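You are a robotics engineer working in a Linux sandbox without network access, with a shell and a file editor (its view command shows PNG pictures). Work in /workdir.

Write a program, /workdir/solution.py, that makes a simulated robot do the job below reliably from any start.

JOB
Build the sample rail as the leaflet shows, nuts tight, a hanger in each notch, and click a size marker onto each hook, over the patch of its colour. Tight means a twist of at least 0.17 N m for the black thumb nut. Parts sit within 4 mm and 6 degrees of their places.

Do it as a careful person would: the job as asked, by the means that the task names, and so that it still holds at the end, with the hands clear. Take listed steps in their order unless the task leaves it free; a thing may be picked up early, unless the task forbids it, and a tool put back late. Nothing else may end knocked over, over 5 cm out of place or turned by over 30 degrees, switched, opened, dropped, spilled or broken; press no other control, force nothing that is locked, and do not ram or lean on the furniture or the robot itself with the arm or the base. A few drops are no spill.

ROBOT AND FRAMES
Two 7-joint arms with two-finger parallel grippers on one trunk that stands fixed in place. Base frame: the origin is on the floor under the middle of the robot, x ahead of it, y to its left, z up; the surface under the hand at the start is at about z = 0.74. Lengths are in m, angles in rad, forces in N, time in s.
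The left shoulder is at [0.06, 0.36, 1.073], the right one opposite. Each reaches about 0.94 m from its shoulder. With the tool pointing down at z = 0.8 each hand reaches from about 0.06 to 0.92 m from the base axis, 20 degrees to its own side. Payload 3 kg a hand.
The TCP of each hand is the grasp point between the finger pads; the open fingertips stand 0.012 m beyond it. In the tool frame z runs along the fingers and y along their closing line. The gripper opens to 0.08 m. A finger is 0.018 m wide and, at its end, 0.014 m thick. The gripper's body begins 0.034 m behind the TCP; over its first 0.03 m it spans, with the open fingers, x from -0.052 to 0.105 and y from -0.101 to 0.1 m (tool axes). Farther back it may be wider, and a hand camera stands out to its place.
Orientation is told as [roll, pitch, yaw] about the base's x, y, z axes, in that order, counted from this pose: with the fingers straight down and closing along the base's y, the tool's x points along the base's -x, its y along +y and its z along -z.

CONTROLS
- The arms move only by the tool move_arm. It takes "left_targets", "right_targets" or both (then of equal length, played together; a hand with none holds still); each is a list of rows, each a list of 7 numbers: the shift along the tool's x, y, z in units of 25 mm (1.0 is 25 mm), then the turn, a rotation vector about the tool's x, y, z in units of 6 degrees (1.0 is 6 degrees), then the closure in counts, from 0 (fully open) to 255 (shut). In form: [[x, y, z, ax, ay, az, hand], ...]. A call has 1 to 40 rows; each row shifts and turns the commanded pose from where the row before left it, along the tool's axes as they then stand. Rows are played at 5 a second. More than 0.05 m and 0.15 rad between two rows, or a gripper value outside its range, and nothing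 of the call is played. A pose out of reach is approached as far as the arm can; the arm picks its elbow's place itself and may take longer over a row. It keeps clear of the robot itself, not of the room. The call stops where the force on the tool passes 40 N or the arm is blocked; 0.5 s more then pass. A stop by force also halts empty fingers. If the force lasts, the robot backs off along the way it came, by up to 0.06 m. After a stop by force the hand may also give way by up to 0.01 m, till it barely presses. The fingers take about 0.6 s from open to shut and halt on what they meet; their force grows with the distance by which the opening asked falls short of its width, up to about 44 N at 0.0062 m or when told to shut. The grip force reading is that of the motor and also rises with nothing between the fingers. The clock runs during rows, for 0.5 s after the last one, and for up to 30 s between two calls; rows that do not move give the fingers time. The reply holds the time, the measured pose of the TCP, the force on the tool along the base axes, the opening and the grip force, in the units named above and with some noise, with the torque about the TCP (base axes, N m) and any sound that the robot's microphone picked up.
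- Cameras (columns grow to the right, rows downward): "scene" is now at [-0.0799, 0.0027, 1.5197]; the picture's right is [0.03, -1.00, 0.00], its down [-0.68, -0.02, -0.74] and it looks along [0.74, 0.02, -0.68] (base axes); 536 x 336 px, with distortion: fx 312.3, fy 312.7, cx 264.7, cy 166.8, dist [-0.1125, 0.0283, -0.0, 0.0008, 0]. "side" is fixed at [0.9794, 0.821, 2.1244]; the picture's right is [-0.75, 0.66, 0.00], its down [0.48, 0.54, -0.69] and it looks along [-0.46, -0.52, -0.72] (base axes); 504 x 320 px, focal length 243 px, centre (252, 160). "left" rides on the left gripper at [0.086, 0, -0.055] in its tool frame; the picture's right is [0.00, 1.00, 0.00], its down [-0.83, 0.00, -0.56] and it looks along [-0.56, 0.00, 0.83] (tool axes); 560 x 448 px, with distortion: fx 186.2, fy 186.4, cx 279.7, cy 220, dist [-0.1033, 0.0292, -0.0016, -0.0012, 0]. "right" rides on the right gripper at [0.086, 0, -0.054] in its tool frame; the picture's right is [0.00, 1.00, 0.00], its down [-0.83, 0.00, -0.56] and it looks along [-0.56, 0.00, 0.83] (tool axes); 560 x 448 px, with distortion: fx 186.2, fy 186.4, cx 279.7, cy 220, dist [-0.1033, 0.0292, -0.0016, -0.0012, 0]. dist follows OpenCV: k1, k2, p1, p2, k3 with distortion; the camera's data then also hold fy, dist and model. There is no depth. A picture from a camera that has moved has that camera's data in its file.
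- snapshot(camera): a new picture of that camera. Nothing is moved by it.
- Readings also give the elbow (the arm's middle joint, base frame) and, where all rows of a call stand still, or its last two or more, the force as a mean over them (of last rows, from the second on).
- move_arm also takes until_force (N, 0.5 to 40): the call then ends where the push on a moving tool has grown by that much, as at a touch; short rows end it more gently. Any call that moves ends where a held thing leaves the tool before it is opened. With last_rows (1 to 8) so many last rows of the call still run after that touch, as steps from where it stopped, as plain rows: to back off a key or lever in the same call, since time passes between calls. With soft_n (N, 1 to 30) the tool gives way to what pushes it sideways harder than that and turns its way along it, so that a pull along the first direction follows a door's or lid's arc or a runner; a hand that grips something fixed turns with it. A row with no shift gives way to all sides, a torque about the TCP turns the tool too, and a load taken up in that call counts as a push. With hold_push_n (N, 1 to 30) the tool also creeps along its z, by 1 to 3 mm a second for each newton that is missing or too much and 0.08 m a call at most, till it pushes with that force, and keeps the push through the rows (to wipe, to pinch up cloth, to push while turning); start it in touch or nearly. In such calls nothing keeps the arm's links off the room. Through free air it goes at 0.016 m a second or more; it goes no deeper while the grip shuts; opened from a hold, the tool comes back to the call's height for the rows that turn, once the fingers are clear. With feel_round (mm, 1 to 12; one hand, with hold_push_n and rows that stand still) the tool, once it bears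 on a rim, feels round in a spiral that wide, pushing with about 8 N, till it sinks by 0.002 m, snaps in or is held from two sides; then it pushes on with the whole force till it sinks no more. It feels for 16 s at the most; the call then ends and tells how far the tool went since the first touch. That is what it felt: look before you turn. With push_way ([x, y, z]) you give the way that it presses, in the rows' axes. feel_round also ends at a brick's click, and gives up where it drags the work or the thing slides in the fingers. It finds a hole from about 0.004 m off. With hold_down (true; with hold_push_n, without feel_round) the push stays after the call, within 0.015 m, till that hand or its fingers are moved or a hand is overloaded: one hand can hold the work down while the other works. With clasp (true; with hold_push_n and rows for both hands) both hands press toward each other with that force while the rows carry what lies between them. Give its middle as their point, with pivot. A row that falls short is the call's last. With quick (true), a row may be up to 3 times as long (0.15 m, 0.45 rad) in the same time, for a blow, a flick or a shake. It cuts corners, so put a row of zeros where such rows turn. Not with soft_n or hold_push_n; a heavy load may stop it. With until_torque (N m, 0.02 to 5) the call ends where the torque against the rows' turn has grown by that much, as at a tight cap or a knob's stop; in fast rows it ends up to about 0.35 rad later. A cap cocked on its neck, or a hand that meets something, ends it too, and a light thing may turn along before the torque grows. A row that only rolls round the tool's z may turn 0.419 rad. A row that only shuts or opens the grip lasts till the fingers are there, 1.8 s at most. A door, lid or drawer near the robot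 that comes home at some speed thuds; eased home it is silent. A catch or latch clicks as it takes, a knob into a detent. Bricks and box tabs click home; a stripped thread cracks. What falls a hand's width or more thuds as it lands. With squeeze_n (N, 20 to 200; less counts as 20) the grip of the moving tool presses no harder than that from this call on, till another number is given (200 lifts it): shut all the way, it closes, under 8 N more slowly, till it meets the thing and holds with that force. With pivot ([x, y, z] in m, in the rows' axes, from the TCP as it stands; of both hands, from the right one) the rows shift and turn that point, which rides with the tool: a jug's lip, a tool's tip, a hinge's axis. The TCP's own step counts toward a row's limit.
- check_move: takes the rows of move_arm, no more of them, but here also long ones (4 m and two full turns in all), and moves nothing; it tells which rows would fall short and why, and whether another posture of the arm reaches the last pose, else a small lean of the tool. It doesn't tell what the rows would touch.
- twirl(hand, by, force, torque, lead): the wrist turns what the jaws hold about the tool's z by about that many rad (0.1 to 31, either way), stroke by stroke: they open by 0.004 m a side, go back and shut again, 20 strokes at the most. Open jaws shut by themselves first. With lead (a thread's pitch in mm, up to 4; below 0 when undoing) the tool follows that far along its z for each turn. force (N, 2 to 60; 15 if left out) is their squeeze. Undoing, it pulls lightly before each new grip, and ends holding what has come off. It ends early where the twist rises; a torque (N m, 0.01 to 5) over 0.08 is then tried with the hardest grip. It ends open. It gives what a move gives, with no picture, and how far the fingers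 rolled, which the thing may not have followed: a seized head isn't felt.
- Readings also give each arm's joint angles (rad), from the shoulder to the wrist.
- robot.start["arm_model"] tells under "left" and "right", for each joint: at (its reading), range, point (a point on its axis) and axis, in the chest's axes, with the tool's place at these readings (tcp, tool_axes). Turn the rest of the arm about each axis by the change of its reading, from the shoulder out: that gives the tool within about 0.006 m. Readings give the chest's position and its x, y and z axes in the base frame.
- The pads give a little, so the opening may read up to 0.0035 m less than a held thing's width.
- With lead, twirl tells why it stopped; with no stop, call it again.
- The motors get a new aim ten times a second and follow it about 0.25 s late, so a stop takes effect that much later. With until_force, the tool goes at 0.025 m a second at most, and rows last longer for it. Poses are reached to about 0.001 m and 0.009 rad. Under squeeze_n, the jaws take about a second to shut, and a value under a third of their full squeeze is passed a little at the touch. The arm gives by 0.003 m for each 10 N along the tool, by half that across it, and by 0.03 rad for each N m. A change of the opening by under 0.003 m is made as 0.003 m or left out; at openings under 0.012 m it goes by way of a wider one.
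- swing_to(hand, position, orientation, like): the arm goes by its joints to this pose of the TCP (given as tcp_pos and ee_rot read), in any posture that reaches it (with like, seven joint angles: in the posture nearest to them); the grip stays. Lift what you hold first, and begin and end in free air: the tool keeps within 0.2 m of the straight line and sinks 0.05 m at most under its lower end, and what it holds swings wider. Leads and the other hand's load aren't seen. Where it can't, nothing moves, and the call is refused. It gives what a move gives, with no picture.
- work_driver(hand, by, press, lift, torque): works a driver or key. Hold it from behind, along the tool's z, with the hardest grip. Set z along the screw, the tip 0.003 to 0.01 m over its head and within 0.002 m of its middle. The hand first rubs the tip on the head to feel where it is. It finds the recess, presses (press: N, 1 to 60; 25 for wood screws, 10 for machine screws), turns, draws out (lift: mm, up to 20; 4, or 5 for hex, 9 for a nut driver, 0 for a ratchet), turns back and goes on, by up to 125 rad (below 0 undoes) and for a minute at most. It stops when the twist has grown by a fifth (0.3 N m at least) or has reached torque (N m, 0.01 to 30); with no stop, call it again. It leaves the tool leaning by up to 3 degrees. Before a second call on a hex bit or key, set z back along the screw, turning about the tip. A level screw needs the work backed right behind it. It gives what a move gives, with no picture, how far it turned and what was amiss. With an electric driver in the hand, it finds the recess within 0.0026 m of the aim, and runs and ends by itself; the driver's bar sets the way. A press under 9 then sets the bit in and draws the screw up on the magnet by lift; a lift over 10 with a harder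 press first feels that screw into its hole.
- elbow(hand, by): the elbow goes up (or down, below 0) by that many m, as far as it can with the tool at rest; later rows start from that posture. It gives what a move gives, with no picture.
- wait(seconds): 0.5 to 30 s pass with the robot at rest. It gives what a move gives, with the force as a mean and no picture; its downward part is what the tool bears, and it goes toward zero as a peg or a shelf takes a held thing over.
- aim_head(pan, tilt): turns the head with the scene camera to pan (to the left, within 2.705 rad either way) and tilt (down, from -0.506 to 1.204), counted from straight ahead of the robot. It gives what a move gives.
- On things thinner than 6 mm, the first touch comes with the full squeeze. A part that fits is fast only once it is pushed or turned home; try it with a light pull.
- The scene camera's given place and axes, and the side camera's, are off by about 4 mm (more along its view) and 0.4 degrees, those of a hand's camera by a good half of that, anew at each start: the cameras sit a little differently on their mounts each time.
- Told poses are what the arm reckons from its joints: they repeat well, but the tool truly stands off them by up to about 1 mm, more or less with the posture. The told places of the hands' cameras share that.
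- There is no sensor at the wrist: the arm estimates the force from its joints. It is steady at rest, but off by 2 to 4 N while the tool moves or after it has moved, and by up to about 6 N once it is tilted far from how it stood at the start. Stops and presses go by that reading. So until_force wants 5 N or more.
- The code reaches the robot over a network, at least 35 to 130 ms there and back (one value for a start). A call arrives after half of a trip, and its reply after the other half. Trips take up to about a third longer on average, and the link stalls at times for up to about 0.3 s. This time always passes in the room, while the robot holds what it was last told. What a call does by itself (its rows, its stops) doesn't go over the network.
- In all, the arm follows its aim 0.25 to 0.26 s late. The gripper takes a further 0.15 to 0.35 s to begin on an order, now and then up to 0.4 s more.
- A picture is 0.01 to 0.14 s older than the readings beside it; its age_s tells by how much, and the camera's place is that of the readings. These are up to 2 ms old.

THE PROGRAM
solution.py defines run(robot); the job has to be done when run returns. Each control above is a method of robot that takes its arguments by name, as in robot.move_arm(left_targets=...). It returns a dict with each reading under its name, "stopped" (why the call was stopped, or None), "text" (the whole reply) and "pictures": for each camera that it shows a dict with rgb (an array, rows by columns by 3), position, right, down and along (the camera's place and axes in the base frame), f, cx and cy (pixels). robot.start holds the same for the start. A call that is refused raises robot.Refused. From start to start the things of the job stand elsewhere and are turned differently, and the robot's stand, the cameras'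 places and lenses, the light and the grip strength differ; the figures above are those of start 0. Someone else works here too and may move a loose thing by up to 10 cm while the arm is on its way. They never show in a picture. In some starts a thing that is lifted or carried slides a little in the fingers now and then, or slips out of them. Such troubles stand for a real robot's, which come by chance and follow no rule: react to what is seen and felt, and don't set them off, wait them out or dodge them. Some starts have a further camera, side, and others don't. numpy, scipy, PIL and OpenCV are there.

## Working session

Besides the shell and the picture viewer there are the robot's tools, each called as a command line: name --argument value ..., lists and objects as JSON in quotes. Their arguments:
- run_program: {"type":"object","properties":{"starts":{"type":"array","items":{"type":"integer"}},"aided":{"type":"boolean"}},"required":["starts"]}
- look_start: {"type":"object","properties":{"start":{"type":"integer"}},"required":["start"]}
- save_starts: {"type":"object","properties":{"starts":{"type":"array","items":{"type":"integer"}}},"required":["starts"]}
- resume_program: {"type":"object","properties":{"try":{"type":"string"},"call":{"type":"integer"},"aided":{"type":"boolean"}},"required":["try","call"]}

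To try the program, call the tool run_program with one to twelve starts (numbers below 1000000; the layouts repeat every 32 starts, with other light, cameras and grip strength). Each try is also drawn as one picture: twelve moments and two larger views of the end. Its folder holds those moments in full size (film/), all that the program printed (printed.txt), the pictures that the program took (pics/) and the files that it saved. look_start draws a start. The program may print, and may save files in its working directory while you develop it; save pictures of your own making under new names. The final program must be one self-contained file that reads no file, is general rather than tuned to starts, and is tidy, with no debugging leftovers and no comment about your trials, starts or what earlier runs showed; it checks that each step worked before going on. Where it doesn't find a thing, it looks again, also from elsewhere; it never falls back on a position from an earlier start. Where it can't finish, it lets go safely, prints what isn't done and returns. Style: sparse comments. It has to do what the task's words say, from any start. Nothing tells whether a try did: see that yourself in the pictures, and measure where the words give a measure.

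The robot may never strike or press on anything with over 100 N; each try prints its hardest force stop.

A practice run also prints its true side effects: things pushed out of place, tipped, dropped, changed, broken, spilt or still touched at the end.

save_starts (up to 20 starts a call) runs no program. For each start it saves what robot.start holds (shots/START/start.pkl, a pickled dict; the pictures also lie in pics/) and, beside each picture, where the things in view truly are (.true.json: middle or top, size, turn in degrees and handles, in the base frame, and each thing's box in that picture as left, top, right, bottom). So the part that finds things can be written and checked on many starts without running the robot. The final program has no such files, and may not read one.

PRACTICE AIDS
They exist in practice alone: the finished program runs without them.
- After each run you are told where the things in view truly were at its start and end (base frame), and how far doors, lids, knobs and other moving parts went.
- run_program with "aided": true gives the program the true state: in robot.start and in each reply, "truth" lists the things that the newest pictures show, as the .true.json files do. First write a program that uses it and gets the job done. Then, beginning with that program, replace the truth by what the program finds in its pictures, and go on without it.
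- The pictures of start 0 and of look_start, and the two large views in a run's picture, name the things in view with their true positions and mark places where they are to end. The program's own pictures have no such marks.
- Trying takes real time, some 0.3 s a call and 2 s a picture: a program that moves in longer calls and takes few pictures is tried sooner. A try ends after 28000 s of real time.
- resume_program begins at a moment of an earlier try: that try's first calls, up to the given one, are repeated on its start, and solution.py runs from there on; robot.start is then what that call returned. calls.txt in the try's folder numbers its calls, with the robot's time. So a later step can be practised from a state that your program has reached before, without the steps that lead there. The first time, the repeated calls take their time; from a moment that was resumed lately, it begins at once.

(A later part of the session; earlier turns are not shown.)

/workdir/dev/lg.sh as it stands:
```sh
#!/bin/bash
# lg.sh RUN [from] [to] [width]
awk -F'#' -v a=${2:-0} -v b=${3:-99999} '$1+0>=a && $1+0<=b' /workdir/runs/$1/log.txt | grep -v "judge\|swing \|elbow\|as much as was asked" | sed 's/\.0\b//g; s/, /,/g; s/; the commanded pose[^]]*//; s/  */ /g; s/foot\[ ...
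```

```bash
cd /workdir; dev/lg.sh 043_start459 | head -70 | cut -c1-220
```

```text
23#15p5 survey 0.549  hang[766,326,812] hang[720,190,813] hang[732,223,813] hang[743,257,813] hang[755,291,812] hang[778,360,812] post[704,-348,767] post[705,-396,766] ra
54#16p5 == foot cpu41 [-0.3,-0.1]
54#16p5 plan 2.6 [(-1,0,21),(1,0,18),(-1,-114,0),(-1,0,70),(-1,150,0),(-1,0,-52),(-1,-150,0),(-1,0,77),(-1,66,0),(-1,0,7),(1,0,32)]
66#19p6 refine 1 s0.75 foot [754,-64,760] err[-0.3,-3,0.5] y-82.5 t0 /y-82 t0
71#22p6 grasp gap27 34 l[734,82,770] lean[15,2] spin-82
80#28p7 plan 1.7 [(1,0,14),(-1,-108,0),(-1,0,70),(-1,144,0),(-1,0,-52),(-1,-150,0),(-1,0,77),(-1,72,0),(-1,0,10),(1,0,32),(1,30,0)]
97#33p8 refine 1 s0.77 foot [697,-78,760] err[1.6,1.1,0.5] y-60.4 t0 /y-60 t0
102#36p8 grasp gap27 33.8 r[770,-207,768] lean[0,0] spin-60
113#43p9 plan 1.7 [(-1,-108,0),(-1,0,66),(-1,156,0),(-1,0,-49),(-1,-150,0),(-1,-18,0),(-1,0,77),(-1,84,0),(-1,0,10),(1,0,32),(1,18,0)]
121#47p10 refine 1 s0.70 foot [729,-54,760] err[0.5,1.2,0.5] y-45.3 t0 /y-46 t0
126#50p10 grasp gap27 34.1 r[624,51,768] lean[0,0] spin44
136#57p11 plan 1.7 [(-1,0,66),(-1,126,0),(-1,0,-52),(-1,-144,0),(-1,0,60),(-1,-24,0),(-1,0,18),(-1,102,0),(-1,0,14),(1,0,32),(1,36,0)]
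149#61p12 refine 1 s0.69 foot [658,15,760] err[0.8,-3,0.5] y-45.7 t0 /y-45 t0
154#64p12 grasp gap27 34.2 l[554,122,768] lean[0,0] spin-45
168#70p13 plan 1.7 [(-1,138,0),(-1,0,-52),(-1,-150,0),(-1,0,77),(-1,72,0),(-1,0,14),(1,0,32),(1,42,0)]
174#73p14 refine 1 s0.72 foot [611,-170,760] err[-0.8,-1.7,1.5] y21.6 t0 /y22 t1
179#76p14 grasp gap27.1 33.5 l[474,-224,768] lean[0,-1] spin-68
189#82p15 plan 2.1 [(-1,0,-52),(-1,-150,0),(-1,0,77),(-1,60,0),(-1,0,14),(1,0,32),(1,54,0)]
203#87p16 refine 1 s0.65 foot [740,-119,760] err[0.3,1.6,0.5] y21.7 t0 /y21 t0
207#90p16 grasp gap27 34.3 r[602,-174,768] lean[0,0] spin111
219#97p17 plan 2 [(-1,-138,0),(-1,0,66),(-1,78,0),(-1,0,-42),(-1,-30,0),(-1,0,66),(1,0,32),(-1,54,0)]
227#101p18 refine 1 s0.70 foot [751,31,760] err[1.2,0.9,0.5] y-31.1 t0 /y-31 t0
231#104p18 grasp gap27 34 r[624,108,768] lean[0,0] spin58
242#111p19 plan 2.1 [(-1,0,52),(-1,102,0),(-1,0,-35),(-1,-78,0),(-1,0,74),(1,0,28),(1,54,0)]
255#116p20 refine 1 s0.62 foot [637,98,760] err[0.9,-1.1,1.5] y-32.6 t0 /y-32 t1
261#119p20 grasp gap27 34.2 l[512,177,768] lean[0,0] spin-32
273#125p21 plan 2.2 [(-1,108,0),(-1,0,-32),(-1,-78,0),(-1,0,70),(1,0,28),(-1,54,0)]
278#128p22 refine 1 s0.74 foot [617,-53,760] err[-1.4,-1.7,1.5] y20.3 t0 /y21 t1
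283#131p22 grasp gap27.1 33.8 l[478,-103,768] lean[0,0] spin-69
293#137p23 plan 1.8 [(-1,0,-38),(-1,-102,0),(-1,0,84),(1,0,25),(1,60,0)]
298#140p24 refine 1 s0.71 foot [719,-20,760] err[2.1,-1.4,0.5] y19.6 t0 /y20 t0
303#143p24 grasp gap27 34.2 l[580,-70,768] lean[0,0] spin20
313#149p25 plan 2.1 [(-1,-90,0),(-1,0,77),(-1,48,0),(1,0,32)]
328#154p26 refine 1 s0.59 foot [717,93,760] err[0.4,0.6,0.5] y-19.1 t0 /y-19 t0
333#157p26 grasp gap27 34.3 r[577,142,768] lean[0,0] spin71
343#164p27 plan 2.5 [(-1,0,77),(-1,36,0),(1,0,32)]
349#168p28 refine 1 s0.55 foot [637,121,760] err[0,2.6,1.5] y-20 t0 /y-20 t1
354#171p28 grasp gap27.1 33.8 r[498,170,768] lean[0,0] spin-20
368#178p29 plan 2.3 [(-1,42,0),(1,0,32)]
374#182p30 refine 1 s0.71 foot [702,-81,760] err[0.9,1.5,0.5] y58.6 t0 /y58 t0
378#185p30 grasp gap27 34.1 r[624,-207,767] lean[0,0] spin-32
388#192p31 plan 2.4 [(1,0,32)]
400#196p32 refine 1 s0.81 foot [722,-48,760] err[-1.2,-1.2,0.5] y58.2 t0 /y59 t0
404#199p32 grasp gap27 33.6 l[800,78,771] lean[24,-15] spin-122
416#205p33 plan 2.4 []
418#206p33 == post 1 cpu93 [-0,-0]
433#214p35 refit 2 s0.75 foot [635,-18,760] err[0.7,1.1,0.5] y90.7 t0 /y91 t0
441#220p37 refit 2 s0.81 post [704,-347,765] err[1.1,0.1,0] y27.4 t90 /y-90 t90
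446#224p38 refine 3 s0.81 post [704,-347,765] err[1.1,0,0] y27.4 t90 /y-90 t90
451#227p38 grasp gap17.7 33.6 r[758,-347,770] lean[0,10] spin0
452#228p38 picked [0. 1. 0.] [ 0. 0. 146.] tilt10 -> r[637,-172,895] lean[80,1] spin91 cpu0.7
460#231p39 hold [0.68 0.66] gap17.7 d[0,0,0][0,0,0] post [636,-166,891] err[-0.5,0.3,-2] y90.9 t0.3 /y1 t0 | before [-0.5,0.3,-2]
466#235p39 insert [0. 0.] [-0.2 0.8 -1. ] [5. 4. 1.9] [0.02 0.3 0.26]
468#238p40 refine 1 s0.75 post [636,-165,841] err[0.2,1,-1.1] y91.1 t0.3 /y1 t0
470#239p40 == post 2 cpu97 [-0.4,0.7]
486#246p42 refit 2 s0.80 foot [634,-20,760] err[-0.3,-1.2,0.5] y90.6 t0 /y91 t0
499#252p44 refit 2 s0.78 post [704,-395,765] err[1.3,0.1,0] y21.7 t90 /y-90 t90
505#255p45 refine 3 s0.79 post [704,-395,765] err[1.2,-0.1,0] y21.6 t90 /y-90 t90
509#258p45 grasp gap17.7 33.8 r[758,-395,772] lean[0,20] spin1
510#259p45 picked [0. 1. 0.] [ 0. 0. 146.] tilt20 -> r[632,121,895] lean[70,1] spin91 cpu0.9
518#261p46 hold [0.67 0.69] gap17.5 d[0,0,0][0,0,0] post [631,127,891] err[0.3,-1.9,-0.9] y90.9 t0.2 /y1 t1 | before [0.3,-1.9,-0.9]
524#266p46 insert [0. 0.] [ 0.8 0.2 -0.4] [4.1 2. 5.8] [-0.27 0.37 0.13]
527#269p47 refine 1 s0.67 post [633,129,841] err[0.6,-1.1,-1] y91.4 t0.4 /y1 t0
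528#270p47 == rail cpu102 [-0.1,0.8]
538#275p49 refit 2 s0.60 post [637,-166,841] err[1.4,-0.3,-1.1] y90.9 t0.4 /y1 t0
549#280p51 refit 2 s0.62 post [633,128,842] err[0.6,-1.5,-0] y90.4 t0.2 /y1 t0
560#285p53 refit 2 s0.64 rail [746,-299,765] err[1,-0.1,0] y0.2 t0 /y0 t0
565#288p54 refine 3 s0.69 rail [746,-299,765] err[1,-0.1,0] y0.2 t0 /y0 t0
570#291p54 grasp gap8.5 33.9 r[767,-299,773] lean[0,10] spin0
571#292p54 picked [0. 1. 0.] [20. 0. 7.] tilt10 -> r[635,2,926] lean[-10,0] spin91 cpu0.7
```

```bash
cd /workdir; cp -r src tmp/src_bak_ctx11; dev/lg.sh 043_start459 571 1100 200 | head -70
```

```text
571#292p54 picked [0. 1. 0.] [20. 0. 7.] tilt10 -> r[635,2,926] lean[-10,0] spin91 cpu0.7
576#294p55 hold [0.74 0.73] gap8.5 d[0,0,0][0,0,0] rail [634,-18,963] err[1,1,-0.2] y90.8 t0.2 /y91 t0 | before [1,1,-0.2]
582#299p55 insert [0. 0.] [ 0.6 0.1 -0.2] [-0.5 -0.4 5.4] [-0.23 -0.19 -0.15]
585#302p56 refine 1 s0.79 rail [636,-19,918] err[0.9,-0,-0.2] y90.9 t0 /y91 t0
586#303p56 == nut 1 cpu107 [0.1,0.1]
594#308p58 refit 2 s0.64 post [638,-167,841] err[1.7,-0.5,-0.9] y90.6 t0.4 /y1 t0
602#312p60 refit 2 s0.76 [0.8,0.57,0.39] nut [844,-346,754] err[0.8,-0.8,0] y0 t0 /y8 t0
602#312p60 refit 2 s0.78 [0.82,0.6,0.43] nut [856,-399,754] err[1.1,-0.7,0] y-0 t0 /y-180 t0
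611#315p61 refine 3 s0.78 nut [844,-346,754] err[0.8,-0.8,0] y0 t0 /y8 t0
615#318p61 grasp gap23.7 34.9 r[844,-346,766] lean[0,0] spin45
616#319p61 picked [-0.7 0.7 0. ] [0. 0. 2.] tilt0 -> r[637,-166,946] lean[0,0] spin15 cpu1.3
619#321p62 hold [0.71 0.64] gap23.7 d[0,0,0][0,0,0] nut [638,-166,962] err[-0.3,0.7,-0.5] y-29.8 t0.4 /y-22 t0 | before [-0.3,0.7,-0.5]
623#323p62 insert [0. 0.] [ 0.5 -0. 0.1] [-1.4 -0.7 5.3] [ 0.13 -0.08 -0.06]
626#326p63 refine 1 s0.66 nut [637,-167,935] err[0.7,0.5,0.2] y-30 t2.3 /y-22 t0
627#327p63 == tight nut 1 cpu114 [0.1,0]
635#332p65 refit 2 s0.68 nut [637,-166,934] err[1.1,0.5,-0.6] y-30.1 t3.6 /y-22 t0
675#337p65 twirl 2.374 6 the arm has no room for the strokes ['stopped: the arm has no room for the strokes'] [ 0.6362 -0.1673 0.9424]
676#338p65 !! tight nut 1 - the nut is not tight: the arm has no room for the strokes
679#340p65 ['right hand out of reach,approached as far as the arm can: row 1 (row 1: joint 2,7 at its end (1 is at the shoulder); short by 0.014 m and 0.14 rad)'] [[0.9,-0.6,-0.1]]
681#342p65 ['right hand out of reach,approached as far as the arm can: row 1 (row 1: joint 7 at its end (1 is at the shoulder); short by 0.014 m and 0.14 rad)'] [[0.9,-0.6,0.1]]
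684#345p66 ['right hand out of reach,approached as far as the arm can: row 1 (row 1: joint 7 at its end (1 is at the shoulder); short by 0.015 m and 0.14 rad)'] [[-0.3,-0.5,0.8]]
690#349p67 ['right hand out of reach,approached as far as the arm can: row 1 (row 1: joint 7 at its end (1 is at the shoulder); short by 0.003 m and 0.14 rad)'] [[0,0.2,-0.5]]
690#349p67 !! tight nut 1 - the right arm was stopped: out of reach
692#351p67 ['right hand out of reach,approached as far as the arm can: row 1 (row 1: joint 7 at its end (1 is at the shoulder); short by 0.015 m and 0.14 rad)'] [[0,0.2,-0.6]]
694#353p67 ['right hand out of reach,approached as far as the arm can: row 1 (row 1: joint 7 at its end (1 is at the shoulder); short by 0.015 m and 0.14 rad)'] [[0.1,0.2,-0.5]]
697#356p68 ['right hand out of reach,approached as far as the arm can: row 1 (row 1: joint 7 at its end (1 is at the shoulder); short by 0.015 m and 0.14 rad)'] [[-0.1,-0.2,-0.7]]
703#360p69 ['right hand out of reach,approached as far as the arm can: row 1 (row 1: joint 7 at its end (1 is at the shoulder); short by 0.003 m and 0.14 rad)'] [[-1.1,-0.2,0.2]]
703#360p69 !! tight nut 1 - the right arm was stopped: out of reach
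705#362p69 ['right hand out of reach,approached as far as the arm can: row 1 (row 1: joint 7 at its end (1 is at the shoulder); short by 0.015 m and 0.14 rad)'] [[-1.1,-0.2,0.3]]
706#364p69 ['right hand out of reach,approached as far as the arm can: row 1 (row 1: joint 7 at its end (1 is at the shoulder); short by 0.015 m and 0.14 rad)'] [[-1.1,-0.2,0.2]]
710#367p70 ['right hand out of reach,approached as far as the arm can: row 1 (row 1: joint 7 at its end (1 is at the shoulder); short by 0.015 m and 0.14 rad)'] [[0.4,-0.7,0]]
716#371p71 ['right hand out of reach,approached as far as the arm can: row 1 (row 1: joint 7 at its end (1 is at the shoulder); short by 0.003 m and 0.14 rad)'] [[0,-1.2,0.6]]
716#371p71 !! tight nut 1 - the right arm was stopped: out of reach
719#373p71 ['right hand out of reach,approached as far as the arm can: row 1 (row 1: joint 7 at its end (1 is at the shoulder); short by 0.015 m and 0.14 rad)'] [[-0.1,-1.3,0.7]]
720#375p71 ['right hand out of reach,approached as far as the arm can: row 1 (row 1: joint 7 at its end (1 is at the shoulder); short by 0.015 m and 0.14 rad)'] [[-0.1,-1.3,0.6]]
724#378p72 ['right hand out of reach,approached as far as the arm can: row 1 (row 1: joint 7 at its end (1 is at the shoulder); short by 0.015 m and 0.14 rad)'] [[-0.3,-0.6,0.9]]
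730#382p73 ['right hand out of reach,approached as far as the arm can: row 1 (row 1: joint 7 at its end (1 is at the shoulder); short by 0.003 m and 0.14 rad)'] [[-0.4,-0.3,0.4]]
730#382p73 !! tight nut 1 - the right arm was stopped: out of reach
732#384p73 ['right hand out of reach,approached as far as the arm can: row 1 (row 1: joint 7 at its end (1 is at the shoulder); short by 0.015 m and 0.14 rad)'] [[-0.4,-0.3,0.4]]
733#386p73 ['right hand out of reach,approached as far as the arm can: row 1 (row 1: joint 7 at its end (1 is at the shoulder); short by 0.015 m and 0.14 rad)'] [[-0.4,-0.3,0.5]]
736#389p74 ['right hand out of reach,approached as far as the arm can: row 1 (row 1: joint 7 at its end (1 is at the shoulder); short by 0.015 m and 0.14 rad)'] [[0.1,-1.1,0.5]]
743#393p75 ['right hand out of reach,approached as far as the arm can: row 1 (row 1: joint 7 at its end (1 is at the shoulder); short by 0.003 m and 0.14 rad)'] [[0.4,-0.4,0.4]]
743#393p75 !! tight nut 1 - the right arm was stopped: out of reach
746#395p75 ['right hand out of reach,approached as far as the arm can: row 1 (row 1: joint 7 at its end (1 is at the shoulder); short by 0.015 m and 0.14 rad)'] [[0.4,-0.5,0.3]]
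747#397p75 ['right hand out of reach,approached as far as the arm can: row 1 (row 1: joint 7 at its end (1 is at the shoulder); short by 0.015 m and 0.14 rad)'] [[0.4,-0.4,0.4]]
750#400p76 ['right hand out of reach,approached as far as the arm can: row 1 (row 1: joint 7 at its end (1 is at the shoulder); short by 0.015 m and 0.14 rad)'] [[0,-0.3,-0.1]]
756#404p77 ['right hand out of reach,approached as far as the arm can: row 1 (row 1: joint 7 at its end (1 is at the shoulder); short by 0.003 m and 0.14 rad)'] [[0.4,-1.8,-0.2]]
756#404p77 !! tight nut 1 - the right arm was stopped: out of reach
758#406p77 ['right hand out of reach,approached as far as the arm can: row 1 (row 1: joint 7 at its end (1 is at the shoulder); short by 0.015 m and 0.14 rad)'] [[0.3,-1.7,-0.3]]
760#408p77 ['right hand out of reach,approached as far as the arm can: row 1 (row 1: joint 7 at its end (1 is at the shoulder); short by 0.015 m and 0.14 rad)'] [[0.3,-1.8,-0.3]]
763#411p78 ['right hand out of reach,approached as far as the arm can: row 1 (row 1: joint 7 at its end (1 is at the shoulder); short by 0.015 m and 0.14 rad)'] [[0,-0.4,-1.8]]
770#416p79 ['right hand out of reach,approached as far as the arm can: row 1 (row 1: joint 7 at its end (1 is at the shoulder); short by 0.003 m and 0.14 rad)'] [[0.1,0.1,0.7]]
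770#416p79 !! tight nut 1 - the right arm was stopped: out of reach
772#419p79 ['right hand out of reach,approached as far as the arm can: row 1 (row 1: joint 7 at its end (1 is at the shoulder); short by 0.015 m and 0.14 rad)'] [[0.1,0.2,0.8]]
774#421p79 ['right hand out of reach,approached as far as the arm can: row 1 (row 1: joint 7 at its end (1 is at the shoulder); short by 0.015 m and 0.14 rad)'] [[0,0.1,0.8]]
777#424p80 ['right hand out of reach,approached as far as the arm can: row 1 (row 1: joint 7 at its end (1 is at the shoulder); short by 0.015 m and 0.14 rad)'] [[0.9,-0.6,-0.2]]
784#429p81 ['right hand out of reach,approached as far as the arm can: row 1 (row 1: joint 7 at its end (1 is at the shoulder); short by 0.003 m and 0.14 rad)'] [[-0.2,0,0]]
784#429p81 !! tight nut 1 - the right arm was stopped: out of reach
786#432p81 ['right hand out of reach,approached as far as the arm can: row 1 (row 1: joint 7 at its end (1 is at the shoulder); short by 0.015 m and 0.14 rad)'] [[-0.3,0,0]]
788#434p81 ['right hand out of reach,approached as far as the arm can: row 1 (row 1: joint 7 at its end (1 is at the shoulder); short by 0.015 m and 0.14 rad)'] [[-0.3,0,0]]
792#437p82 ['right hand out of reach,approached as far as the arm can: row 1 (row 1: joint 7 at its end (1 is at the shoulder); short by 0.015 m and 0.14 rad)'] [[-0.1,-0.6,-0.5]]
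798#442p83 ['right hand out of reach,approached as far as the arm can: row 1 (row 1: joint 7 at its end (1 is at the shoulder); short by 0.003 m and 0.14 rad)'] [[0.3,-0.9,-0.4]]
798#442p83 !! tight nut 1 - the right arm was stopped: out of reach
801#445p83 ['right hand out of reach,approached as far as the arm can: row 1 (row 1: joint 7 at its end (1 is at the shoulder); short by 0.015 m and 0.14 rad)'] [[0.4,-0.9,-0.4]]
803#447p83 ['right hand out of reach,approached as far as the arm can: row 1 (row 1: joint 7 at its end (1 is at the shoulder); short by 0.015 m and 0.14 rad)'] [[0.3,-0.8,-0.4]]
806#450p84 ['right hand out of reach,approached as far as the arm can: row 1 (row 1: joint 7 at its end (1 is at the shoulder); short by 0.015 m and 0.14 rad)'] [[1.5,-0.3,-0.3]]
813#455p85 ['right hand out of reach,approached as far as the arm can: row 1 (row 1: joint 7 at its end (1 is at the shoulder); short by 0.003 m and 0.14 rad)'] [[-0.3,-0.6,0.1]]
813#455p85 !! tight nut 1 - the right arm was stopped: out of reach
813#455p85 !! SKIP tight nut 1
815#458p85 ['right hand out of reach,approached as far as the arm can: row 1 (row 1: joint 7 at its end (1 is at the shoulder); short by 0.015 m and 0.14 rad)'] [[-0.2,-0.6,0.1]]
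```

```bash
cd /workdir; cat src/70_job.py
```

```text
# ---------------------------------------------------------------- the job

SOCKETS = {1: -SOCKET_X, 2: SOCKET_X}
POST_SEAT, NUT_ENTRY, MARKER_SEAT, MARKER_ENTRY = 9 * MM, 6 * MM, 16 * MM, 7 * MM
RAIL_HEIGHT = TABLE + POST_SEAT + POST_LENGTH
THREADED, TWIST = 24 * MM, 0.25
MARKER_FACES = [(Y, 16), (X, 28), (Z, 20)]
NUT_FACES = [(axis, 24) for axis in ring(1, 0, sides=24)[:12]] + [(Z, 12)]
TRIES = 12


def spun(pose, count, cost=0.0):
    return [(cost, pose @ turn(Z, k * 2 * np.pi / count)) for k in range(count)]


def tilts(low, high, ease, best=0):
    return [(tilt, abs(abs(tilt) - best) / ease) for tilt in range(low, high + 1, 10)]


def turns_left(pose):
    """How many quarter turns it takes to stand a small part upright."""
    return 1 if np.abs(pose[2, :3]).argmax() < 2 else 0 if pose[2, 2] > 0 else 2


def bar_grips(thing, points, faces, depth, leans, up=None, skews=(0,)):
    """Grips across a bar; `points` pairs places (mm) with their costs, `faces` axes with the widths along them."""
    return [Grip(thing, np.multiply(point, MM), sign * axis, width * MM, depth * MM, tilt, cost + extra, up, skew)
            for axis, width in faces if up is not None or abs(thing.pose[2, :3] @ axis) < 0.6
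            for sign in (-1, 1) for point, cost in points for tilt, extra in leans for skew in skews]


def wide_grips(part, depths=(6.5, 2.5), ease=45):
    """Grips on a marker or a nut with any lean that the table allows."""
    faces = MARKER_FACES if part.shape is MARKER else [face for face in NUT_FACES if abs(part.pose[2, :3] @ face[0]) < 0.25]
    return [grip for depth in depths for grip in bar_grips(part, [((0, 0, 2), 3 - depth / 2.2)], faces, depth,
                                                           [(tilt, (tilt / ease) ** 2) for tilt in range(-30, 51, 10)])]


def marker_grips(marker):
    """Grips that leave a marker's slot free and can press it home."""
    grips = bar_grips(marker, [((0, 0, 0), 0)], MARKER_FACES[:2], 6.5, tilts(-40, 40, 20))
    return [grip for grip in grips if grip.hold(grip.pose)[2, 2] < -np.cos(22 * DEG)]


def hook_grips(hanger):
    return (bar_grips(hanger, [((0, 0, 0), 0)], [(Y, 7)], 2, tilts(-20, 20, 15), Z)
            + bar_grips(hanger, [((0, 0, -2), 3)], [(X, 28)], 8, tilts(-60, 60, 25), Z))


def frame_grips(hanger, scene):
    """Grips on the bar, the shoulders and the neck of a fallen hanger, as deep as what lies under it allows."""
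    def depth(point):
        place = apply(hanger.pose, np.multiply(point, MM))
        return np.clip((place[2] - TABLE - scene.support(place + ring(24, 0) * MM).max()) / MM - 3, 2.5, 6)

    members = [([(x, 0, -112.5) for x in (0, -40, 40, -70, 70)], Z, 7), ([(-7.5, 0, -38)], unit((0.93, 0, 0.37)), 10.5),
               *(([(side * 55, 0, -69), (side * 85, 0, -79.5)], unit((side * 0.34, 0, 0.94)), 10) for side in (-1, 1))]
    return [grip for points, across, width in members for point in points
            for grip in bar_grips(hanger, [(point, abs(point[0]) / 100)], [(across, width), (Y, 7)], depth(point),
                                  tilts(-30, 50, 20), skews=(0, -18, 18, -35, 35))]


class Job(Worker):
    """The steps of the leaflet. `done` holds the part of each finished step."""

    def __init__(self, robot):
        super().__init__(robot)
        self.done = {}

    def to_do(self):
        notches = range(6)
        if ('rail',) in self.done:
            notches = sorted(notches, key=lambda k: self.notch(k)[1, 3])
        steps = [('foot',), *(('post', n) for n in SOCKETS), ('rail',), *((kind, n) for n in SOCKETS for kind in ('nut', 'tight nut')),
                 *(('hanger', k) for k in notches), *(('marker', k) for k in notches), ('review',)]
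        return [step for step in steps if step not in self.done]

    def perform(self, step):
        work = {'foot': self.place_foot, 'post': self.set_post, 'rail': self.lay_rail, 'nut': self.set_nut,
                'tight nut': self.tighten, 'hanger': self.hang, 'marker': self.mark, 'review': self.review}[step[0]]
        self.done[step] = work(*step[1:])
        self.scene.expected = None

    def build(self):
        """Works through the steps. After any trouble it clears the hands and surveys the table anew."""
        troubles, lost_track = collections.Counter(), True
        while self.to_do():
            step = self.to_do()[0]
            if step[0] == 'marker':
                step = min((s for s in self.to_do() if s[0] == 'marker'), key=lambda s: troubles[s] // 2)
            try:
                if lost_track:
                    self.recover()
                    self.survey()
                self.perform(step)
                self.failed, lost_track = [], False
            except Trouble as trouble:
                print(*step, '-', trouble)
                if not any(arm.held and arm.gap < 1 * MM for arm in self.body.arms):
                    self.failed.append(self.bound_for)
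                troubles[step], lost_track = troubles[step] + 1, True
                if troubles[step] == TRIES:
                    return
                if isinstance(trouble, Missing) and trouble.thing.built:
                    self.done = {s: part for s, part in self.done.items() if part is not trouble.thing}
                for thing in self.scene.things:
                    thing.built &= thing in self.done.values()

    def fetch(self, name, seat):
        """The handiest loose part of that name, with the nearer arm."""
        def cost(thing):
            failures = sum(np.linalg.norm(f[:2, 3] - thing.centre[:2]) < 0.03 for f in self.failed)
            return np.linalg.norm(thing.centre - seat[:3, 3]) + 0.3 * (thing.stands + failures)

        if not self.scene.loose(name):
            raise Trouble(f'no {name} is to be seen')
        thing = min(self.scene.loose(name), key=cost)
        return thing, self.body.nearer_arm(thing.centre)

    def accept(self, arm, thing, seat, within=4 * MM):
        """Counts a part as built if it is seen in its seat, at a glance or from two sides."""
        thing.built, place, needed = True, apply(seat, thing.shape.middle), 0.52 if thing.shape is RAIL else 0.33
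        for sides in ((), (35, -35)):
            thing.pose = seat
            views = [self.look_at(arm, seat[:3, 3] if thing.shape is HANGER else place, turned) for turned in sides] or [arm.look()]
            if self.scene.refine(thing, views, 2) > needed and (np.abs(thing.centre - place) < within).all():
                return thing
        raise Missing(thing)

    def found_seated(self, name, shape, seat):
        """A part that was lost may sit in its seat already."""
        self.scene.expected = Thing(name, shape, seat)
        near = [t for t in self.scene.loose(name) if np.linalg.norm(t.centre - self.scene.expected.centre) < 10 * MM]
        if near or self.scene.lacks(name):
            thing = Thing(name, shape, seat)
            self.scene.things = [t for t in self.scene.things if t not in near] + [thing]
            try:
                return self.accept(self.body.nearer_arm(thing.centre), thing, seat)
            except Missing:
                self.scene.things = self.scene.things[:-1] + near
        return None

    def deliver(self, arm, goal, seat, entry):
        thing = arm.held
        self.travel(arm, shift(z=entry + 20 * MM) @ goal @ inv(arm.hold))
        self.check_hold(arm)
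        self.insert(arm, goal, entry)
        self.release(arm, 60 * MM)
        return self.accept(arm, thing, seat)

    def place_foot(self):
        foot = self.scene.the('foot')
        floorplan = Floorplan(self.scene, self.body.arms)
        for _ in range(40):
            moves, _ = floorplan.plan(foot.pose)
            if not moves:
                return foot
            self.walk(foot, *moves[0])
        raise Trouble('the foot does not come into place')

    def walk(self, foot, end, drive, angle):
        """Lifts one end of the foot a little by its socket and moves it."""
        socket, others = np.array([end * SOCKET_X, 0, SOCKET_TOP]), self.scene.others(foot)
        grips = [grip for axis, cost in ((X, not drive), (Y, 2 * bool(drive)))
                 for grip in bar_grips(foot, [(socket / MM, cost)], [(axis, 27)], 23, [(t, abs(t) / 30) for t in (0, -15, 15, -28, 28)])]
        for share in (1, 0.6, 0.3):
            way, options = foot_way(foot.pose, end, share * drive, share * angle), []
            for arm, grip in itertools.product(self.body.arms, grips):
                tools = [pose @ inv(foot.pose) @ grip.pose for pose in (*way[::4], way[-1])]
                if np.abs(np.diff([arm.lean_and_spin(tool)[1] for tool in tools])).max() < 1:
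                    cost = grip.cost + self.awkwardness(arm, tools).max()
                    if cost < np.inf:
                        options.append((cost + self.tightness(tools, 0.045, others), arm, grip))
            cost, arm, grip = min(options, key=lambda option: option[0], default=(np.inf, None, None))
            if cost < np.inf:
                break
        else:
            raise Trouble('no grip on the foot will do')
        grip.opening = 0.045
        self.grasp(arm, grip)
        way, hand = foot_way(foot.pose, end, share * drive, share * angle), inv(foot.pose) @ arm.aim
        half, lifted = (shift(-end * HEEL) @ turn(Y, -end * tilt * DEG) @ shift(end * HEEL) @ hand for tilt in (1.4, 2.8))
        stopped = arm.play([way[0] @ half, way[0] @ lifted, *(pose @ lifted for pose in way)])
        arm.move(arm.aim @ inv(lifted) @ hand, step=4 * MM)
        arm.hold = inv(arm.pose) @ flat(*(arm.pose @ arm.hold)[:2, 3], TABLE, heading((arm.pose @ arm.hold)[:3, 0]))
        self.release(arm)
        view = self.look_at(arm, apply(foot.pose, socket / 3), 0, 0.12)
        foot.pose, score = best_fit(FOOT, [foot.pose, *way[:-1]], [view], (5, 5, 0), (0, 0, 1.5), others)
        if stopped or score < 0.3:
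            raise Trouble('the foot did not follow')

    def set_post(self, number):
        foot = self.scene.the('foot')
        if seated := self.found_seated('post', POST, foot.pose @ shift(SOCKETS[number], 0, POST_SEAT)):
            return seated
        socket = apply(foot.pose, (SOCKETS[number], 0, SOCKET_TOP))
        self.inspect(self.body.nearer_arm(socket), foot, socket)
        seat = foot.pose @ shift(SOCKETS[number], 0, POST_SEAT)
        post, arm = self.fetch('post', seat)
        views = self.inspect(arm, post, apply(post.pose, Z * 0.11), 0.08)
        grips = bar_grips(post, [(Z * 146, 0), (Z * 120, 1), (Z * 95, 2)], [(X, 18), (Y, 18)], 8, tilts(-30, 30, 15, 10))
        return self.deliver(*self.pick(post, grips, lambda grip: spun(seat, 4), views), seat, SOCKET_TOP - POST_SEAT)

    def stud(self, number):
        """The tip of a post's stud, measured anew."""
        post, tip = self.done['post', number], Z * (POST_LENGTH + STUD_LENGTH)
        self.inspect(self.body.nearer_arm(post.centre), post, apply(post.pose, tip), 45 * MM)
        return apply(post.pose, tip)

    def lay_rail(self):
        first, second = map(self.stud, SOCKETS)
        seat = flat(*(first + second)[:2] / 2, RAIL_HEIGHT, heading(second - first))
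        if seated := self.found_seated('rail', RAIL, seat):
            return seated
        rail, arm = self.fetch('rail', seat)
        views = self.inspect(arm, rail, back=0.1)
        leans = tilts(-30, 30, 20)
        grips = bar_grips(rail, [((x, 0, 7), abs(x) / 30) for x in (0, -20, 20, -40, 40)], [(Y, 8.4)], 4, leans, Z)
        sideways = bar_grips(rail, [((x, 0, 9), abs(x) / 60) for x in (0, -40, 40, -80, 80)], [(Z, 18), (Y, 8.4)], 4, leans)
        arm, goal = self.pick(rail, grips + sideways * int(abs(rail.pose[2, 1]) > 0.7), lambda grip: spun(seat, 2), views, aids=sideways)
        return self.deliver(arm, goal, seat, STUD_LENGTH)

    def set_nut(self, number):
        """A nut goes on hub first; one that cannot be turned over holds the other way up as well."""
        def goals(grip):
            return spun(seat, 12) + spun(seat @ turn(X, np.pi), 12) * (len(self.failed) > 1)

        seat = flat(*self.stud(number)[:2], RAIL_HEIGHT + STUD_LENGTH + NUT_HEIGHT / 2 - NUT_ENTRY, 0)
        if seated := self.found_seated('nut', NUT, shift(z=-NUT_ENTRY / 2) @ seat):
            return seated
        nut, grips, views = self.prepare('nut', seat, lambda nut: wide_grips(nut, (6.5, 3.5, 1), 25), goals)
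        arm, goal = self.pick(nut, grips, goals, views)
        return self.deliver(arm, goal, goal, NUT_ENTRY)

    def straddle(self, arm, place, yaw, opening):
        """Lowers the open fingers around a small part."""
        tool = tool_pose(place + Z * 9 * MM, yaw)
        arm.open(opening)
        self.travel(arm, shift(z=30 * MM) @ tool)
        self.move(arm, tool, step=5 * MM, until_force=TOUCH)
        arm.settle(tool)

    def tighten(self, number):
        nut, seat = self.done['nut', number], RAIL_HEIGHT + EYE_HEIGHT + NUT_HEIGHT / 2
        arm = self.body.nearer_arm(nut.centre)
        self.inspect(arm, nut, back=45 * MM)
        place = np.r_[nut.centre[:2], np.clip(nut.centre[2], seat, seat + NUT_ENTRY)]
        self.straddle(arm, place, heading(place - arm.chain.shoulder), 38 * MM)
        for _ in range(6):
            stopped = self.body.call('twirl', hand=arm.side, by=31, force=15, torque=TWIST, lead=1.0)['stopped']
            arm.aim = arm.pose
            if stopped:
                break
        self.move(arm, shift(z=HOVER) @ arm.aim, step=20 * MM)
        if 'rose to the torque' not in str(stopped):
            raise Trouble(f'the nut is not tight: {stopped}')
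        return self.accept(arm, nut, frame((*arm.aim[:2, 3], seat), nut.toppled[:3, :3]), (5 * MM, 5 * MM, 2.5 * MM))

    def notch(self, number):
        """A hanger's pose in a notch, as nearly over its patch as the play allows. Its hook opens away from the patch."""
        rail = self.done['rail',].pose
        patch = apply(inv(rail) @ self.scene.the('foot').pose, PATCHES[number])
        along = np.clip(patch[0], NOTCHES[number] - 1 * MM, NOTCHES[number] + 1 * MM)
        return flat(*apply(rail, X * along)[:2], RAIL_HEIGHT + NOTCH_FLOOR, heading(rail[:3, 1]))

    def hang(self, number):
        """Threads a hanger under the rail at a free notch that the arm reaches, and slides it along to its own."""
        rail = self.done['rail',]
        rail_views = self.inspect(self.body.nearer_arm(rail.centre), rail, back=0.08)
        seat = self.notch(number)
        if seated := self.found_seated('hanger', HANGER, seat):
            return seated
        hanger, arm = self.fetch('hanger', seat)
        views = () if hanger.stands else self.inspect(arm, hanger, back=0.1)
        before, others = seat @ shift(-35 * MM, 0, THREADED), self.scene.others(hanger)

        def threading(entry):
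            return [entry, entry @ turn(Y, -30 * DEG) @ shift(50 * MM), before]

        def entries(grip):
            tool_at = inv(grip.hold(grip.pose))
            for k in range(6):
                if not any(('hanger', j) in self.done for j in range(min(k, number), max(k, number) + 1)):
                    entry = self.notch(k) @ shift(-85 * MM, 0, THREADED) @ turn(Y, 30 * DEG)
                    yield 0.1 * abs(k - number) + self.tightness([threading(entry)[1] @ tool_at], grip.width, others), entry

        arm, entry = self.pick(hanger, hook_grips(hanger), entries, views, [shift(z=8 * MM) @ seat, before],
                               frame_grips(hanger, self.scene))
        self.travel(arm, entry @ inv(arm.hold), 0)
        way_in = threading(entry)
        try:
            self.move(arm, *(pose @ inv(arm.hold) for pose in way_in), step=25 * MM, rest=2)
            self.scene.refine(rail, [*rail_views, self.check_hold(arm)])
            self.hook_on(arm, self.notch(number))
        except Trouble:
            if arm.gap > 1 * MM:
                arm.move(*(pose @ inv(arm.hold) for pose in (seat @ shift(-6 * MM, 0, THREADED), *way_in[::-1])), step=15 * MM)
            raise
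        self.release(arm)
        return self.accept(arm, hanger, seat, 6 * MM)

    def hook_on(self, arm, seat):
        self.bring(arm, seat @ shift(-25 * MM, 0, THREADED))
        for x, z, allowance in ((-6 * MM, THREADED, 3 * MM), (0, 15 * MM, 4 * MM), (0, 8 * MM, 10 * MM)):
            tool = seat @ shift(x, 0, z) @ inv(arm.hold)
            if arm.move(tool, step=4 * MM, until_force=8):
                if distance(arm.pose, tool) > allowance or arm.gap < 1 * MM:
                    raise Trouble('the hanger does not go into its notch')
                arm.move(shift(z=1 * MM) @ arm.pose)

    def free_spots(self, arm, part):
        """Places on the table or the board where a leaning hand can set a small part down and take it again."""
        room, others, spots = Shape([drum(30, 2, 30)], step=6), self.scene.others(part), []
        low, high = self.scene.the('board').centre[1] - 0.1, self.scene.the('rack').centre[1]
        for place in Grid((self.scene.front + 0.06, low), (0.85, high), 0.025).at(TABLE).reshape(-1, 3):
            levels = self.scene.support(place + box((-22, 22), (-22, 22), (0,)) * MM)
            place[2] += levels.max()
            if 0.45 < arm.range_to(place) < 0.76 and not np.ptp(levels) and clearance([(room, frame(place))], others) > 1 * MM:
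                spots.append(place)
        tools = [tool_pose(place + Z * 15 * MM, heading(place - arm.chain.shoulder), pitch * DEG) for place in spots for pitch in (-30, 0, 40)]
        costs = self.awkwardness(arm, tools) + [self.tightness([tool], 0.04, others) for tool in tools] if tools else []
        costs = np.minimum(costs, 4).reshape(-1, 3) @ (2, 2, 1) + [
            2 * np.linalg.norm(place - part.centre) - 25 * min(self.scene.elbow_room(place), 0.18) for place in spots]
        return [spots[k] for k in np.argsort(costs)[:15:3]]

    @staticmethod
    def turnings(grip, spots, most_left):
        """Poses to let a part go in, so that at most so many quarter turns are left to stand it up, with their costs."""
        hold, attitudes = grip.hold(grip.pose), []
        for tilt in range(-30, 51, 5):
            tool = tool_pose((0, 0, 0), 0, tilt * DEG)
            topple = np.arccos(np.abs((tool @ hold @ turn(Z, heading(grip.axis)))[2, :3]).max().clip(0, 1)) / DEG
            on_edge = grip.thing.shape is NUT and turns_left(tool @ hold)
            if topple < (13 if on_edge else 26) and turns_left(tool @ hold) <= most_left:
                lowest = bounds([(grip.thing.shape, tool @ hold), *gripper(tool, grip.opening)[:2]])[:, 0, 2]
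                fall = (lowest[0] - lowest.min()) / (3 * MM)
                attitudes.append(((topple / 15) ** 2 + (tilt / 50) ** 2 + fall ** 2, shift(z=1 * MM - lowest.min()) @ tool @ hold))
        yaw = heading(grip.pose[:3, 1]) - 90 * DEG
        return [(cost + 0.1 * rank + 0.3 * spin ** 2, flat(*spot, yaw + spin) @ attitude)
                for cost, attitude in sorted(attitudes, key=lambda a: a[0])[:2]
                for rank, spot in enumerate(spots) for spin in np.arange(-180, 180, 30) * DEG]

    def turn_up(self, arm, part, views):
        """Gives a small part a quarter turn toward upright, or else moves it to where the next step can be done."""
        def upward(grip):
            return self.turnings(grip, spots, left - 1)

        def nearer(grip):
            return places + [(cost + 40, goal) for cost, goal in self.turnings(grip, spots, 2)]

        spots, left = self.free_spots(arm, part), turns_left(part.pose)
        if left and any(self.choose(hand, wide_grips(part), upward)[1] for hand in self.body.arms):
            return self.set_down(*self.pick(part, wide_grips(part), upward, views))
        places = []
        for spot, yaw in itertools.product(spots, range(0, 360, 45)):
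            place = flat(*spot[:2], 0, yaw * DEG) @ resting(part.shape, frame(axes=part.toppled[:3, :3]), spot[2] - TABLE)
            with imagined(part, pose=place):
                cost = self.choose(arm, wide_grips(part), upward)[0] if left else 0
            if cost < np.inf:
                places.append((cost, place))
            if yaw == 315 and len(places) > 3:
                break
        return self.set_down(*self.pick(part, wide_grips(part), nearer, views))

    def prepare(self, name, seat, grips_on, goals):
        """Turns or moves a small part till it can be taken to its seat. Returns it with its grips and its views."""
        for _ in range(6):
            part, arm = self.fetch(name, seat)
            views = self.inspect(arm, part)
            if any(self.choose(hand, grips_on(part), goals)[1] for hand in self.body.arms):
                return part, grips_on(part), views
            self.turn_up(arm, part, views)
        raise Trouble(f'the {name} does not come to stand upright')

    def mark(self, number):
        hanger, colour = self.done['hanger', number], self.scene.patches[number]

        def seat():
            return flat(*apply(hanger.pose, Z * MARKER_SEAT), heading(hanger.pose[:3, 0]))

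        def goals(grip):
            return spun(seat(), 2, grip.width / 0.012)

        if seated := self.found_seated(colour, MARKER, seat()):
            self.tap(self.body.nearer_arm(seated.centre), seated)
            return seated
        marker, grips, views = self.prepare(colour, seat(), marker_grips, goals)
        hook_views = self.inspect(self.body.nearer_arm(marker.centre), hanger, hanger.pose[:3, 3], 45 * MM)
        arm, goal = self.pick(marker, grips, goals, views)
        self.travel(arm, shift(z=35 * MM) @ goal @ inv(arm.hold))
        flip = inv(seat()) @ goal
        self.scene.refine(hanger, [*hook_views, self.check_hold(arm)])
        self.body.heard = ''
        goal = self.insert(arm, seat() @ flip, MARKER_ENTRY)
        self.press(arm, goal @ inv(arm.hold), 19)
        self.release(arm, 30 * MM)
        arm.open()
        self.accept(arm, marker, seat())
        if 'snap' not in self.body.heard:
            self.tap(arm, marker)
        if 'snap' not in self.body.heard:
            raise Missing(marker)
        return marker

    def tap(self, arm, marker):
        """Presses a marker home with the shut fingertips."""
        top = marker.centre + Z * (MARKER.half[2] + 12 * MM)
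        tools = [tool_pose(top, heading(marker.pose[:3, 0]) + yaw * DEG, pitch * DEG) for yaw in range(0, 360, 90) for pitch in (0, -10, 10)]
        tool = tools[np.argmin(self.awkwardness(arm, tools) + [0, 1, 1] * 4)]
        arm.open(0)
        self.travel(arm, shift(z=20 * MM) @ tool)
        self.body.heard = ''
        self.press(arm, tool, 31)
        self.move(arm, self.lifted(arm, arm.aim), step=20 * MM)
        arm.open()

    def press(self, arm, tool, force):
        """Presses down at about this tool pose till a snap is heard or the force is reached, then eases off."""
        if 'snap' not in self.body.heard:
            arm.move(shift(z=-1 * MM) @ tool, step=2.5 * MM, until_force=8)
        for _ in range(14):
            missing = force - arm.reading('ft_force')[2]
            if 'snap' in self.body.heard or missing < 1:
                break
            if arm.move(shift(z=-np.clip(missing / 2.5, 1, 2.5) * MM) @ arm.aim, rest=1):
                break
        arm.move(arm.pose, step=5 * MM)

    def nudge(self, arm, place, yaw, opening, gap):
        """Centres and squares a part between the fingers, which do not squeeze it."""
        yaw = min(yaw, yaw + np.pi, key=lambda yaw: self.awkwardness(arm, [tool_pose(place, yaw)])[0])
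        self.straddle(arm, place, yaw, opening)
        arm.open(gap)
        arm.open(opening)
        self.move(arm, self.lifted(arm, arm.aim), step=20 * MM)

    def straighten(self, number):
        """Centres a nut over its socket. Returns whether it was off."""
        foot, nut = self.scene.the('foot'), self.done['nut', number]
        arm = self.body.nearer_arm(nut.centre)
        self.scene.refine(foot, self.inspect(arm, nut, back=45 * MM))
        along, across, height = apply(inv(foot.pose), nut.centre)
        if abs(across) < 1.3 * MM:
            return False
        self.nudge(arm, apply(foot.pose, (along, -np.sign(across) * MM, height)), heading(foot.pose[:3, 0]), 38 * MM, 26 * MM)
        return True

    def square_up(self, arm, number):
        """Looks whether a hanger and its marker sit as they should, and squares them in the notch if need be."""
        seat = self.notch(number)
        for allowance in (1, 1.4, 1.8, 2):
            self.look_at(arm, seat[:3, 3], 0)
            off = inv(seat) @ self.accept(arm, self.done['hanger', number], seat, 7 * MM).pose
            self.accept(arm, self.done['marker', number], seat @ shift(z=MARKER_SEAT), 7 * MM)
            if abs(off[1, 3]) < allowance * 1.7 * MM and abs(heading(off[:3, 0])) < allowance * 2.5 * DEG:
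                return
            self.nudge(arm, apply(seat, Z * MARKER_SEAT), heading(seat[:3, 0]), 27 * MM, 16 * MM)
        raise Trouble('a hanger does not sit square')

    def review(self):
        """Sets the posts upright and checks all hangers and markers."""
        for _ in range(3):
            if not sum(map(self.straighten, SOCKETS)):
                break
        rail = self.done['rail',]
        first, second = (self.done['nut', number].centre for number in SOCKETS)
        rail.pose = flat(*(first + second)[:2] / 2, RAIL_HEIGHT, heading(second - first))
        arm = self.body.nearer_arm(rail.centre)
        self.inspect(arm, rail, back=0.08)
        for number in range(6):
            self.square_up(arm, number)


def run(robot):
    job = Job(robot)
    job.build()
    for _ in range(3):
        try:
            job.recover()
            break
        except Trouble as trouble:
            print('Clearing the hands -', trouble)
    if job.to_do():
        print('Not done:', ', '.join(' '.join(map(str, step)) for step in job.to_do()))
```

```bash
cd /workdir; cat src/30_arms.py
```

```text
# ---------------------------------------------------------------- arms

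STRETCHED, WRIST_ROLL, BENT_BACK = 0.5, 2.3, -0.35
OPEN = 80 * MM


class Chain:
    """An arm's joints, for telling which tool poses it reaches and where its links then lie."""

    def __init__(self, model, chest):
        self.zero = np.array(model['at'])
        self.low, self.high = np.array(model['range']).T
        self.low[3:6], self.high[4] = (STRETCHED, -WRIST_ROLL, BENT_BACK), WRIST_ROLL
        self.points = apply(chest, model['point'])
        self.axes = unit(model['axis']) @ chest[:3, :3].T
        self.tool = chest @ frame(model['tcp'], np.array(model['tool_axes']).T)
        self.shoulder = self.points[0]

    def forward(self, angles):
        """Tool poses, joint points and joint axes for rows of joint angles."""
        poses = np.tile(np.eye(4), (len(angles), 1, 1))
        points, axes = np.zeros((2, len(angles), 7, 3))
        for k, (point, axis) in enumerate(zip(self.points, self.axes)):
            points[:, k], axes[:, k] = poses[:, :3, :3] @ point + poses[:, :3, 3], poses[:, :3, :3] @ axis
            joint = np.tile(np.eye(4), (len(angles), 1, 1))
            joint[:, :3, :3] = Rotation.from_rotvec(np.outer(angles[:, k] - self.zero[k], axis)).as_matrix()
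            joint[:, :3, 3] = point - joint[:, :3, :3] @ point
            poses = poses @ joint
        return poses @ self.tool, points, axes

    def solve(self, goals):
        """For each goal: the least room (rad) left to a joint, the angles, the forearm's pose."""
        goals = np.reshape(goals, (-1, 4, 4))
        angles = np.tile(np.r_[0, 0.5, 0, 1.5, 0, 1.1, 0], (len(goals), 1))
        angles[:, 0] = np.arctan2(*(goals[:, 1::-1, 3] - self.shoulder[1::-1]).T) * self.axes[0, 2]
        for k in range(24):
            poses, points, axes = self.forward(angles)
            twist = Rotation.from_matrix(goals[:, :3, :3] @ poses[:, :3, :3].transpose(0, 2, 1)).as_rotvec()
            if k == 0:
                angles[:, 6] += (twist * axes[:, 6]).sum(1)
                continue
            miss = np.c_[goals[:, :3, 3] - poses[:, :3, 3], 0.3 * twist]
            rates = np.concatenate([np.cross(axes, poses[:, None, :3, 3] - points), 0.3 * axes], 2)
            drift = -0.3 * (k < 16) * angles * [0, 0, 1, 0, 0.2, 0, 0]
            rest = miss - (drift[:, None] @ rates)[:, 0]
            pull = np.linalg.solve(rates.transpose(0, 2, 1) @ rates + 2e-4 * np.eye(6), rest[:, :, None])
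            change = drift + (rates @ pull)[:, :, 0]
            angles += change / np.maximum(np.abs(change).max(1, keepdims=True) / 0.4, 1)
            angles[:, 3] = np.maximum(angles[:, 3], STRETCHED)
        middle = (self.low + self.high) / 2
        angles = middle + wrap(angles - middle)
        room = np.minimum(angles - self.low, self.high - angles).min(1) - 50 * np.linalg.norm(miss, axis=1)
        return room, angles, self.forearms(angles)

    def forearms(self, angles):
        """Poses at the wrist, with y toward the side that it bulges to and z toward the elbow."""
        _, points, axes = self.forward(angles)
        inward = axes[:, 5] * -np.sign(self.shoulder[1] * self.axes[5, 1])
        back = axes[:, 4] * np.sign(self.axes[4] @ (self.points[3] - self.points[4]))
        return [frame(p, np.c_[np.cross(y, z), y, z]) for p, y, z in zip(points[:, 5], inward, back)]


class Arm:
    """One arm with its gripper and camera.

    `aim` is the pose that it was last told, `hold` the pose of the held thing in the tool's frame.
    """

    def __init__(self, body, side):
        self.body, self.side = body, side
        start = body.robot.start
        self.chain = Chain(start['arm_model'][side], frame(start['chest position'], np.array(start['chest axes']).T))
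        self.aim, self.opening, self.grip, self.hold, self.held_gap = self.pose, OPEN, None, None, None
        picture = start['pictures'][side]
        self.lens = inv(self.pose) @ View(picture).told
        self.mount = camera_mount(picture, self.lens)

    def reading(self, name):
        return np.array(self.body.readings[f'{self.side}_{name}'], float)

    @property
    def pose(self):
        return frame(self.reading('tcp_pos'), Rotation.from_euler('xyz', self.reading('ee_rot')).as_matrix() @ TOOL_DOWN)

    @property
    def gap(self):
        return float(self.reading('finger_gap'))

    @property
    def held(self):
        return self.grip and self.grip.thing

    @property
    def other(self):
        return next(arm for arm in self.body.arms if arm is not self)

    @property
    def outward(self):
        return np.sign(self.chain.shoulder[1])

    def pieces(self, pose):
        if self.held:
            return gripper(pose, self.grip.width) + [(self.held.shape, pose @ self.hold)]
        return gripper(pose, self.opening)

    def range_to(self, point):
        return np.linalg.norm((point - self.chain.shoulder)[:2])

    def look(self):
        view = View(self.body.snapshot(self.side), self.mount)
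        view.tool = view.told @ inv(self.lens)
        view.blocks = gripper(view.tool, self.gap)[:-1]
        return view

    def lean_and_spin(self, pose):
        """A pose's tilt from upright and its turn about the tool, counted within the wrist's travel."""
        lean = aligning(-Z, pose[:3, 2])
        middle = heading(pose[:3, 3] - self.chain.shoulder) - self.outward * 45 * DEG
        return rotvec(lean), middle + wrap(heading(lean.T @ -pose[:3, 0]) - middle)

    def way(self, start, goal, step, swing):
        (lean, spin), (end_lean, end_spin) = self.lean_and_spin(start), self.lean_and_spin(goal)
        angle = np.linalg.norm(end_lean - lean) + abs(end_spin - spin)
        count = max(1, int(np.ceil(max(distance(start, goal) / step, angle / swing))))
        return [frame(start[:3, 3] + t * (goal[:3, 3] - start[:3, 3]),
                      rot(lean + t * (end_lean - lean)) @ rot(Z * (spin + t * (end_spin - spin))) @ TOOL_DOWN)
                for t in np.arange(1, count + 1) / count]

    def play(self, poses, **options):
        """Sends the tool through these poses, one a row. Returns why it was stopped, if it was."""
        steps = [inv(a) @ b for a, b in zip([self.aim, *poses], poses)]
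        closure = round(255 * (1 - self.opening / OPEN))
        rows = [[*map(float, s[:3, 3] / 0.025), *map(float, rotvec(s) / (6 * DEG)), closure] for s in steps]
        self.aim = poses[-1]
        for k in range(0, len(rows), 40):
            reply = self.body.call('move_arm', **{f'{self.side}_targets': rows[k:k + 40]}, **options)
            if reply['stopped'] or 'out of reach' in reply['text']:
                self.aim = self.pose
                return reply['stopped'] or 'out of reach'
        return None

    def move(self, *goals, step=48 * MM, swing=0.145, rest=0, **options):
        poses = []
        for start, goal in zip([self.aim, *goals], goals):
            sinks = start[2, 3] - goal[2, 3] > 0.3 * distance(start, goal)
            poses += poses[-1:] + self.way(start, goal, min(step, 25 * MM) if sinks else step, swing)
        return self.play(poses + poses[-1:] * rest, **options)

    def settle(self, goal, within=0.4 * MM):
        """Takes out what is left between the tool and a goal in free air."""
        for _ in range(3):
            self.aim = self.pose
            if distance(self.aim, goal) < within and np.linalg.norm(rotvec(inv(self.aim) @ goal)) < 0.008:
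                return
            self.move(goal, step=10 * MM)
        self.aim = self.pose

    def open(self, gap=OPEN, **options):
        self.opening = float(gap)
        return self.play([self.aim] * 2, **options)


class Body:
    """The robot with its latest readings."""

    def __init__(self, robot):
        self.robot, self.readings = robot, dict(robot.start)
        self.arms = [Arm(self, 'left'), Arm(self, 'right')]
        self.heard = ''

    def call(self, name, **arguments):
        try:
            reply = getattr(self.robot, name)(**arguments)
        except self.robot.Refused as refusal:
            raise Trouble(f'{name} was refused: {refusal}') from refusal
        self.readings.update(reply)
        self.heard += ''.join(line for line in reply['text'].splitlines() if line.startswith('heard'))
        return reply

    def snapshot(self, camera):
        return self.call('snapshot', camera=camera)['pictures'][camera]

    def nearer_arm(self, point):
        return min(self.arms, key=lambda arm: arm.range_to(point))
```

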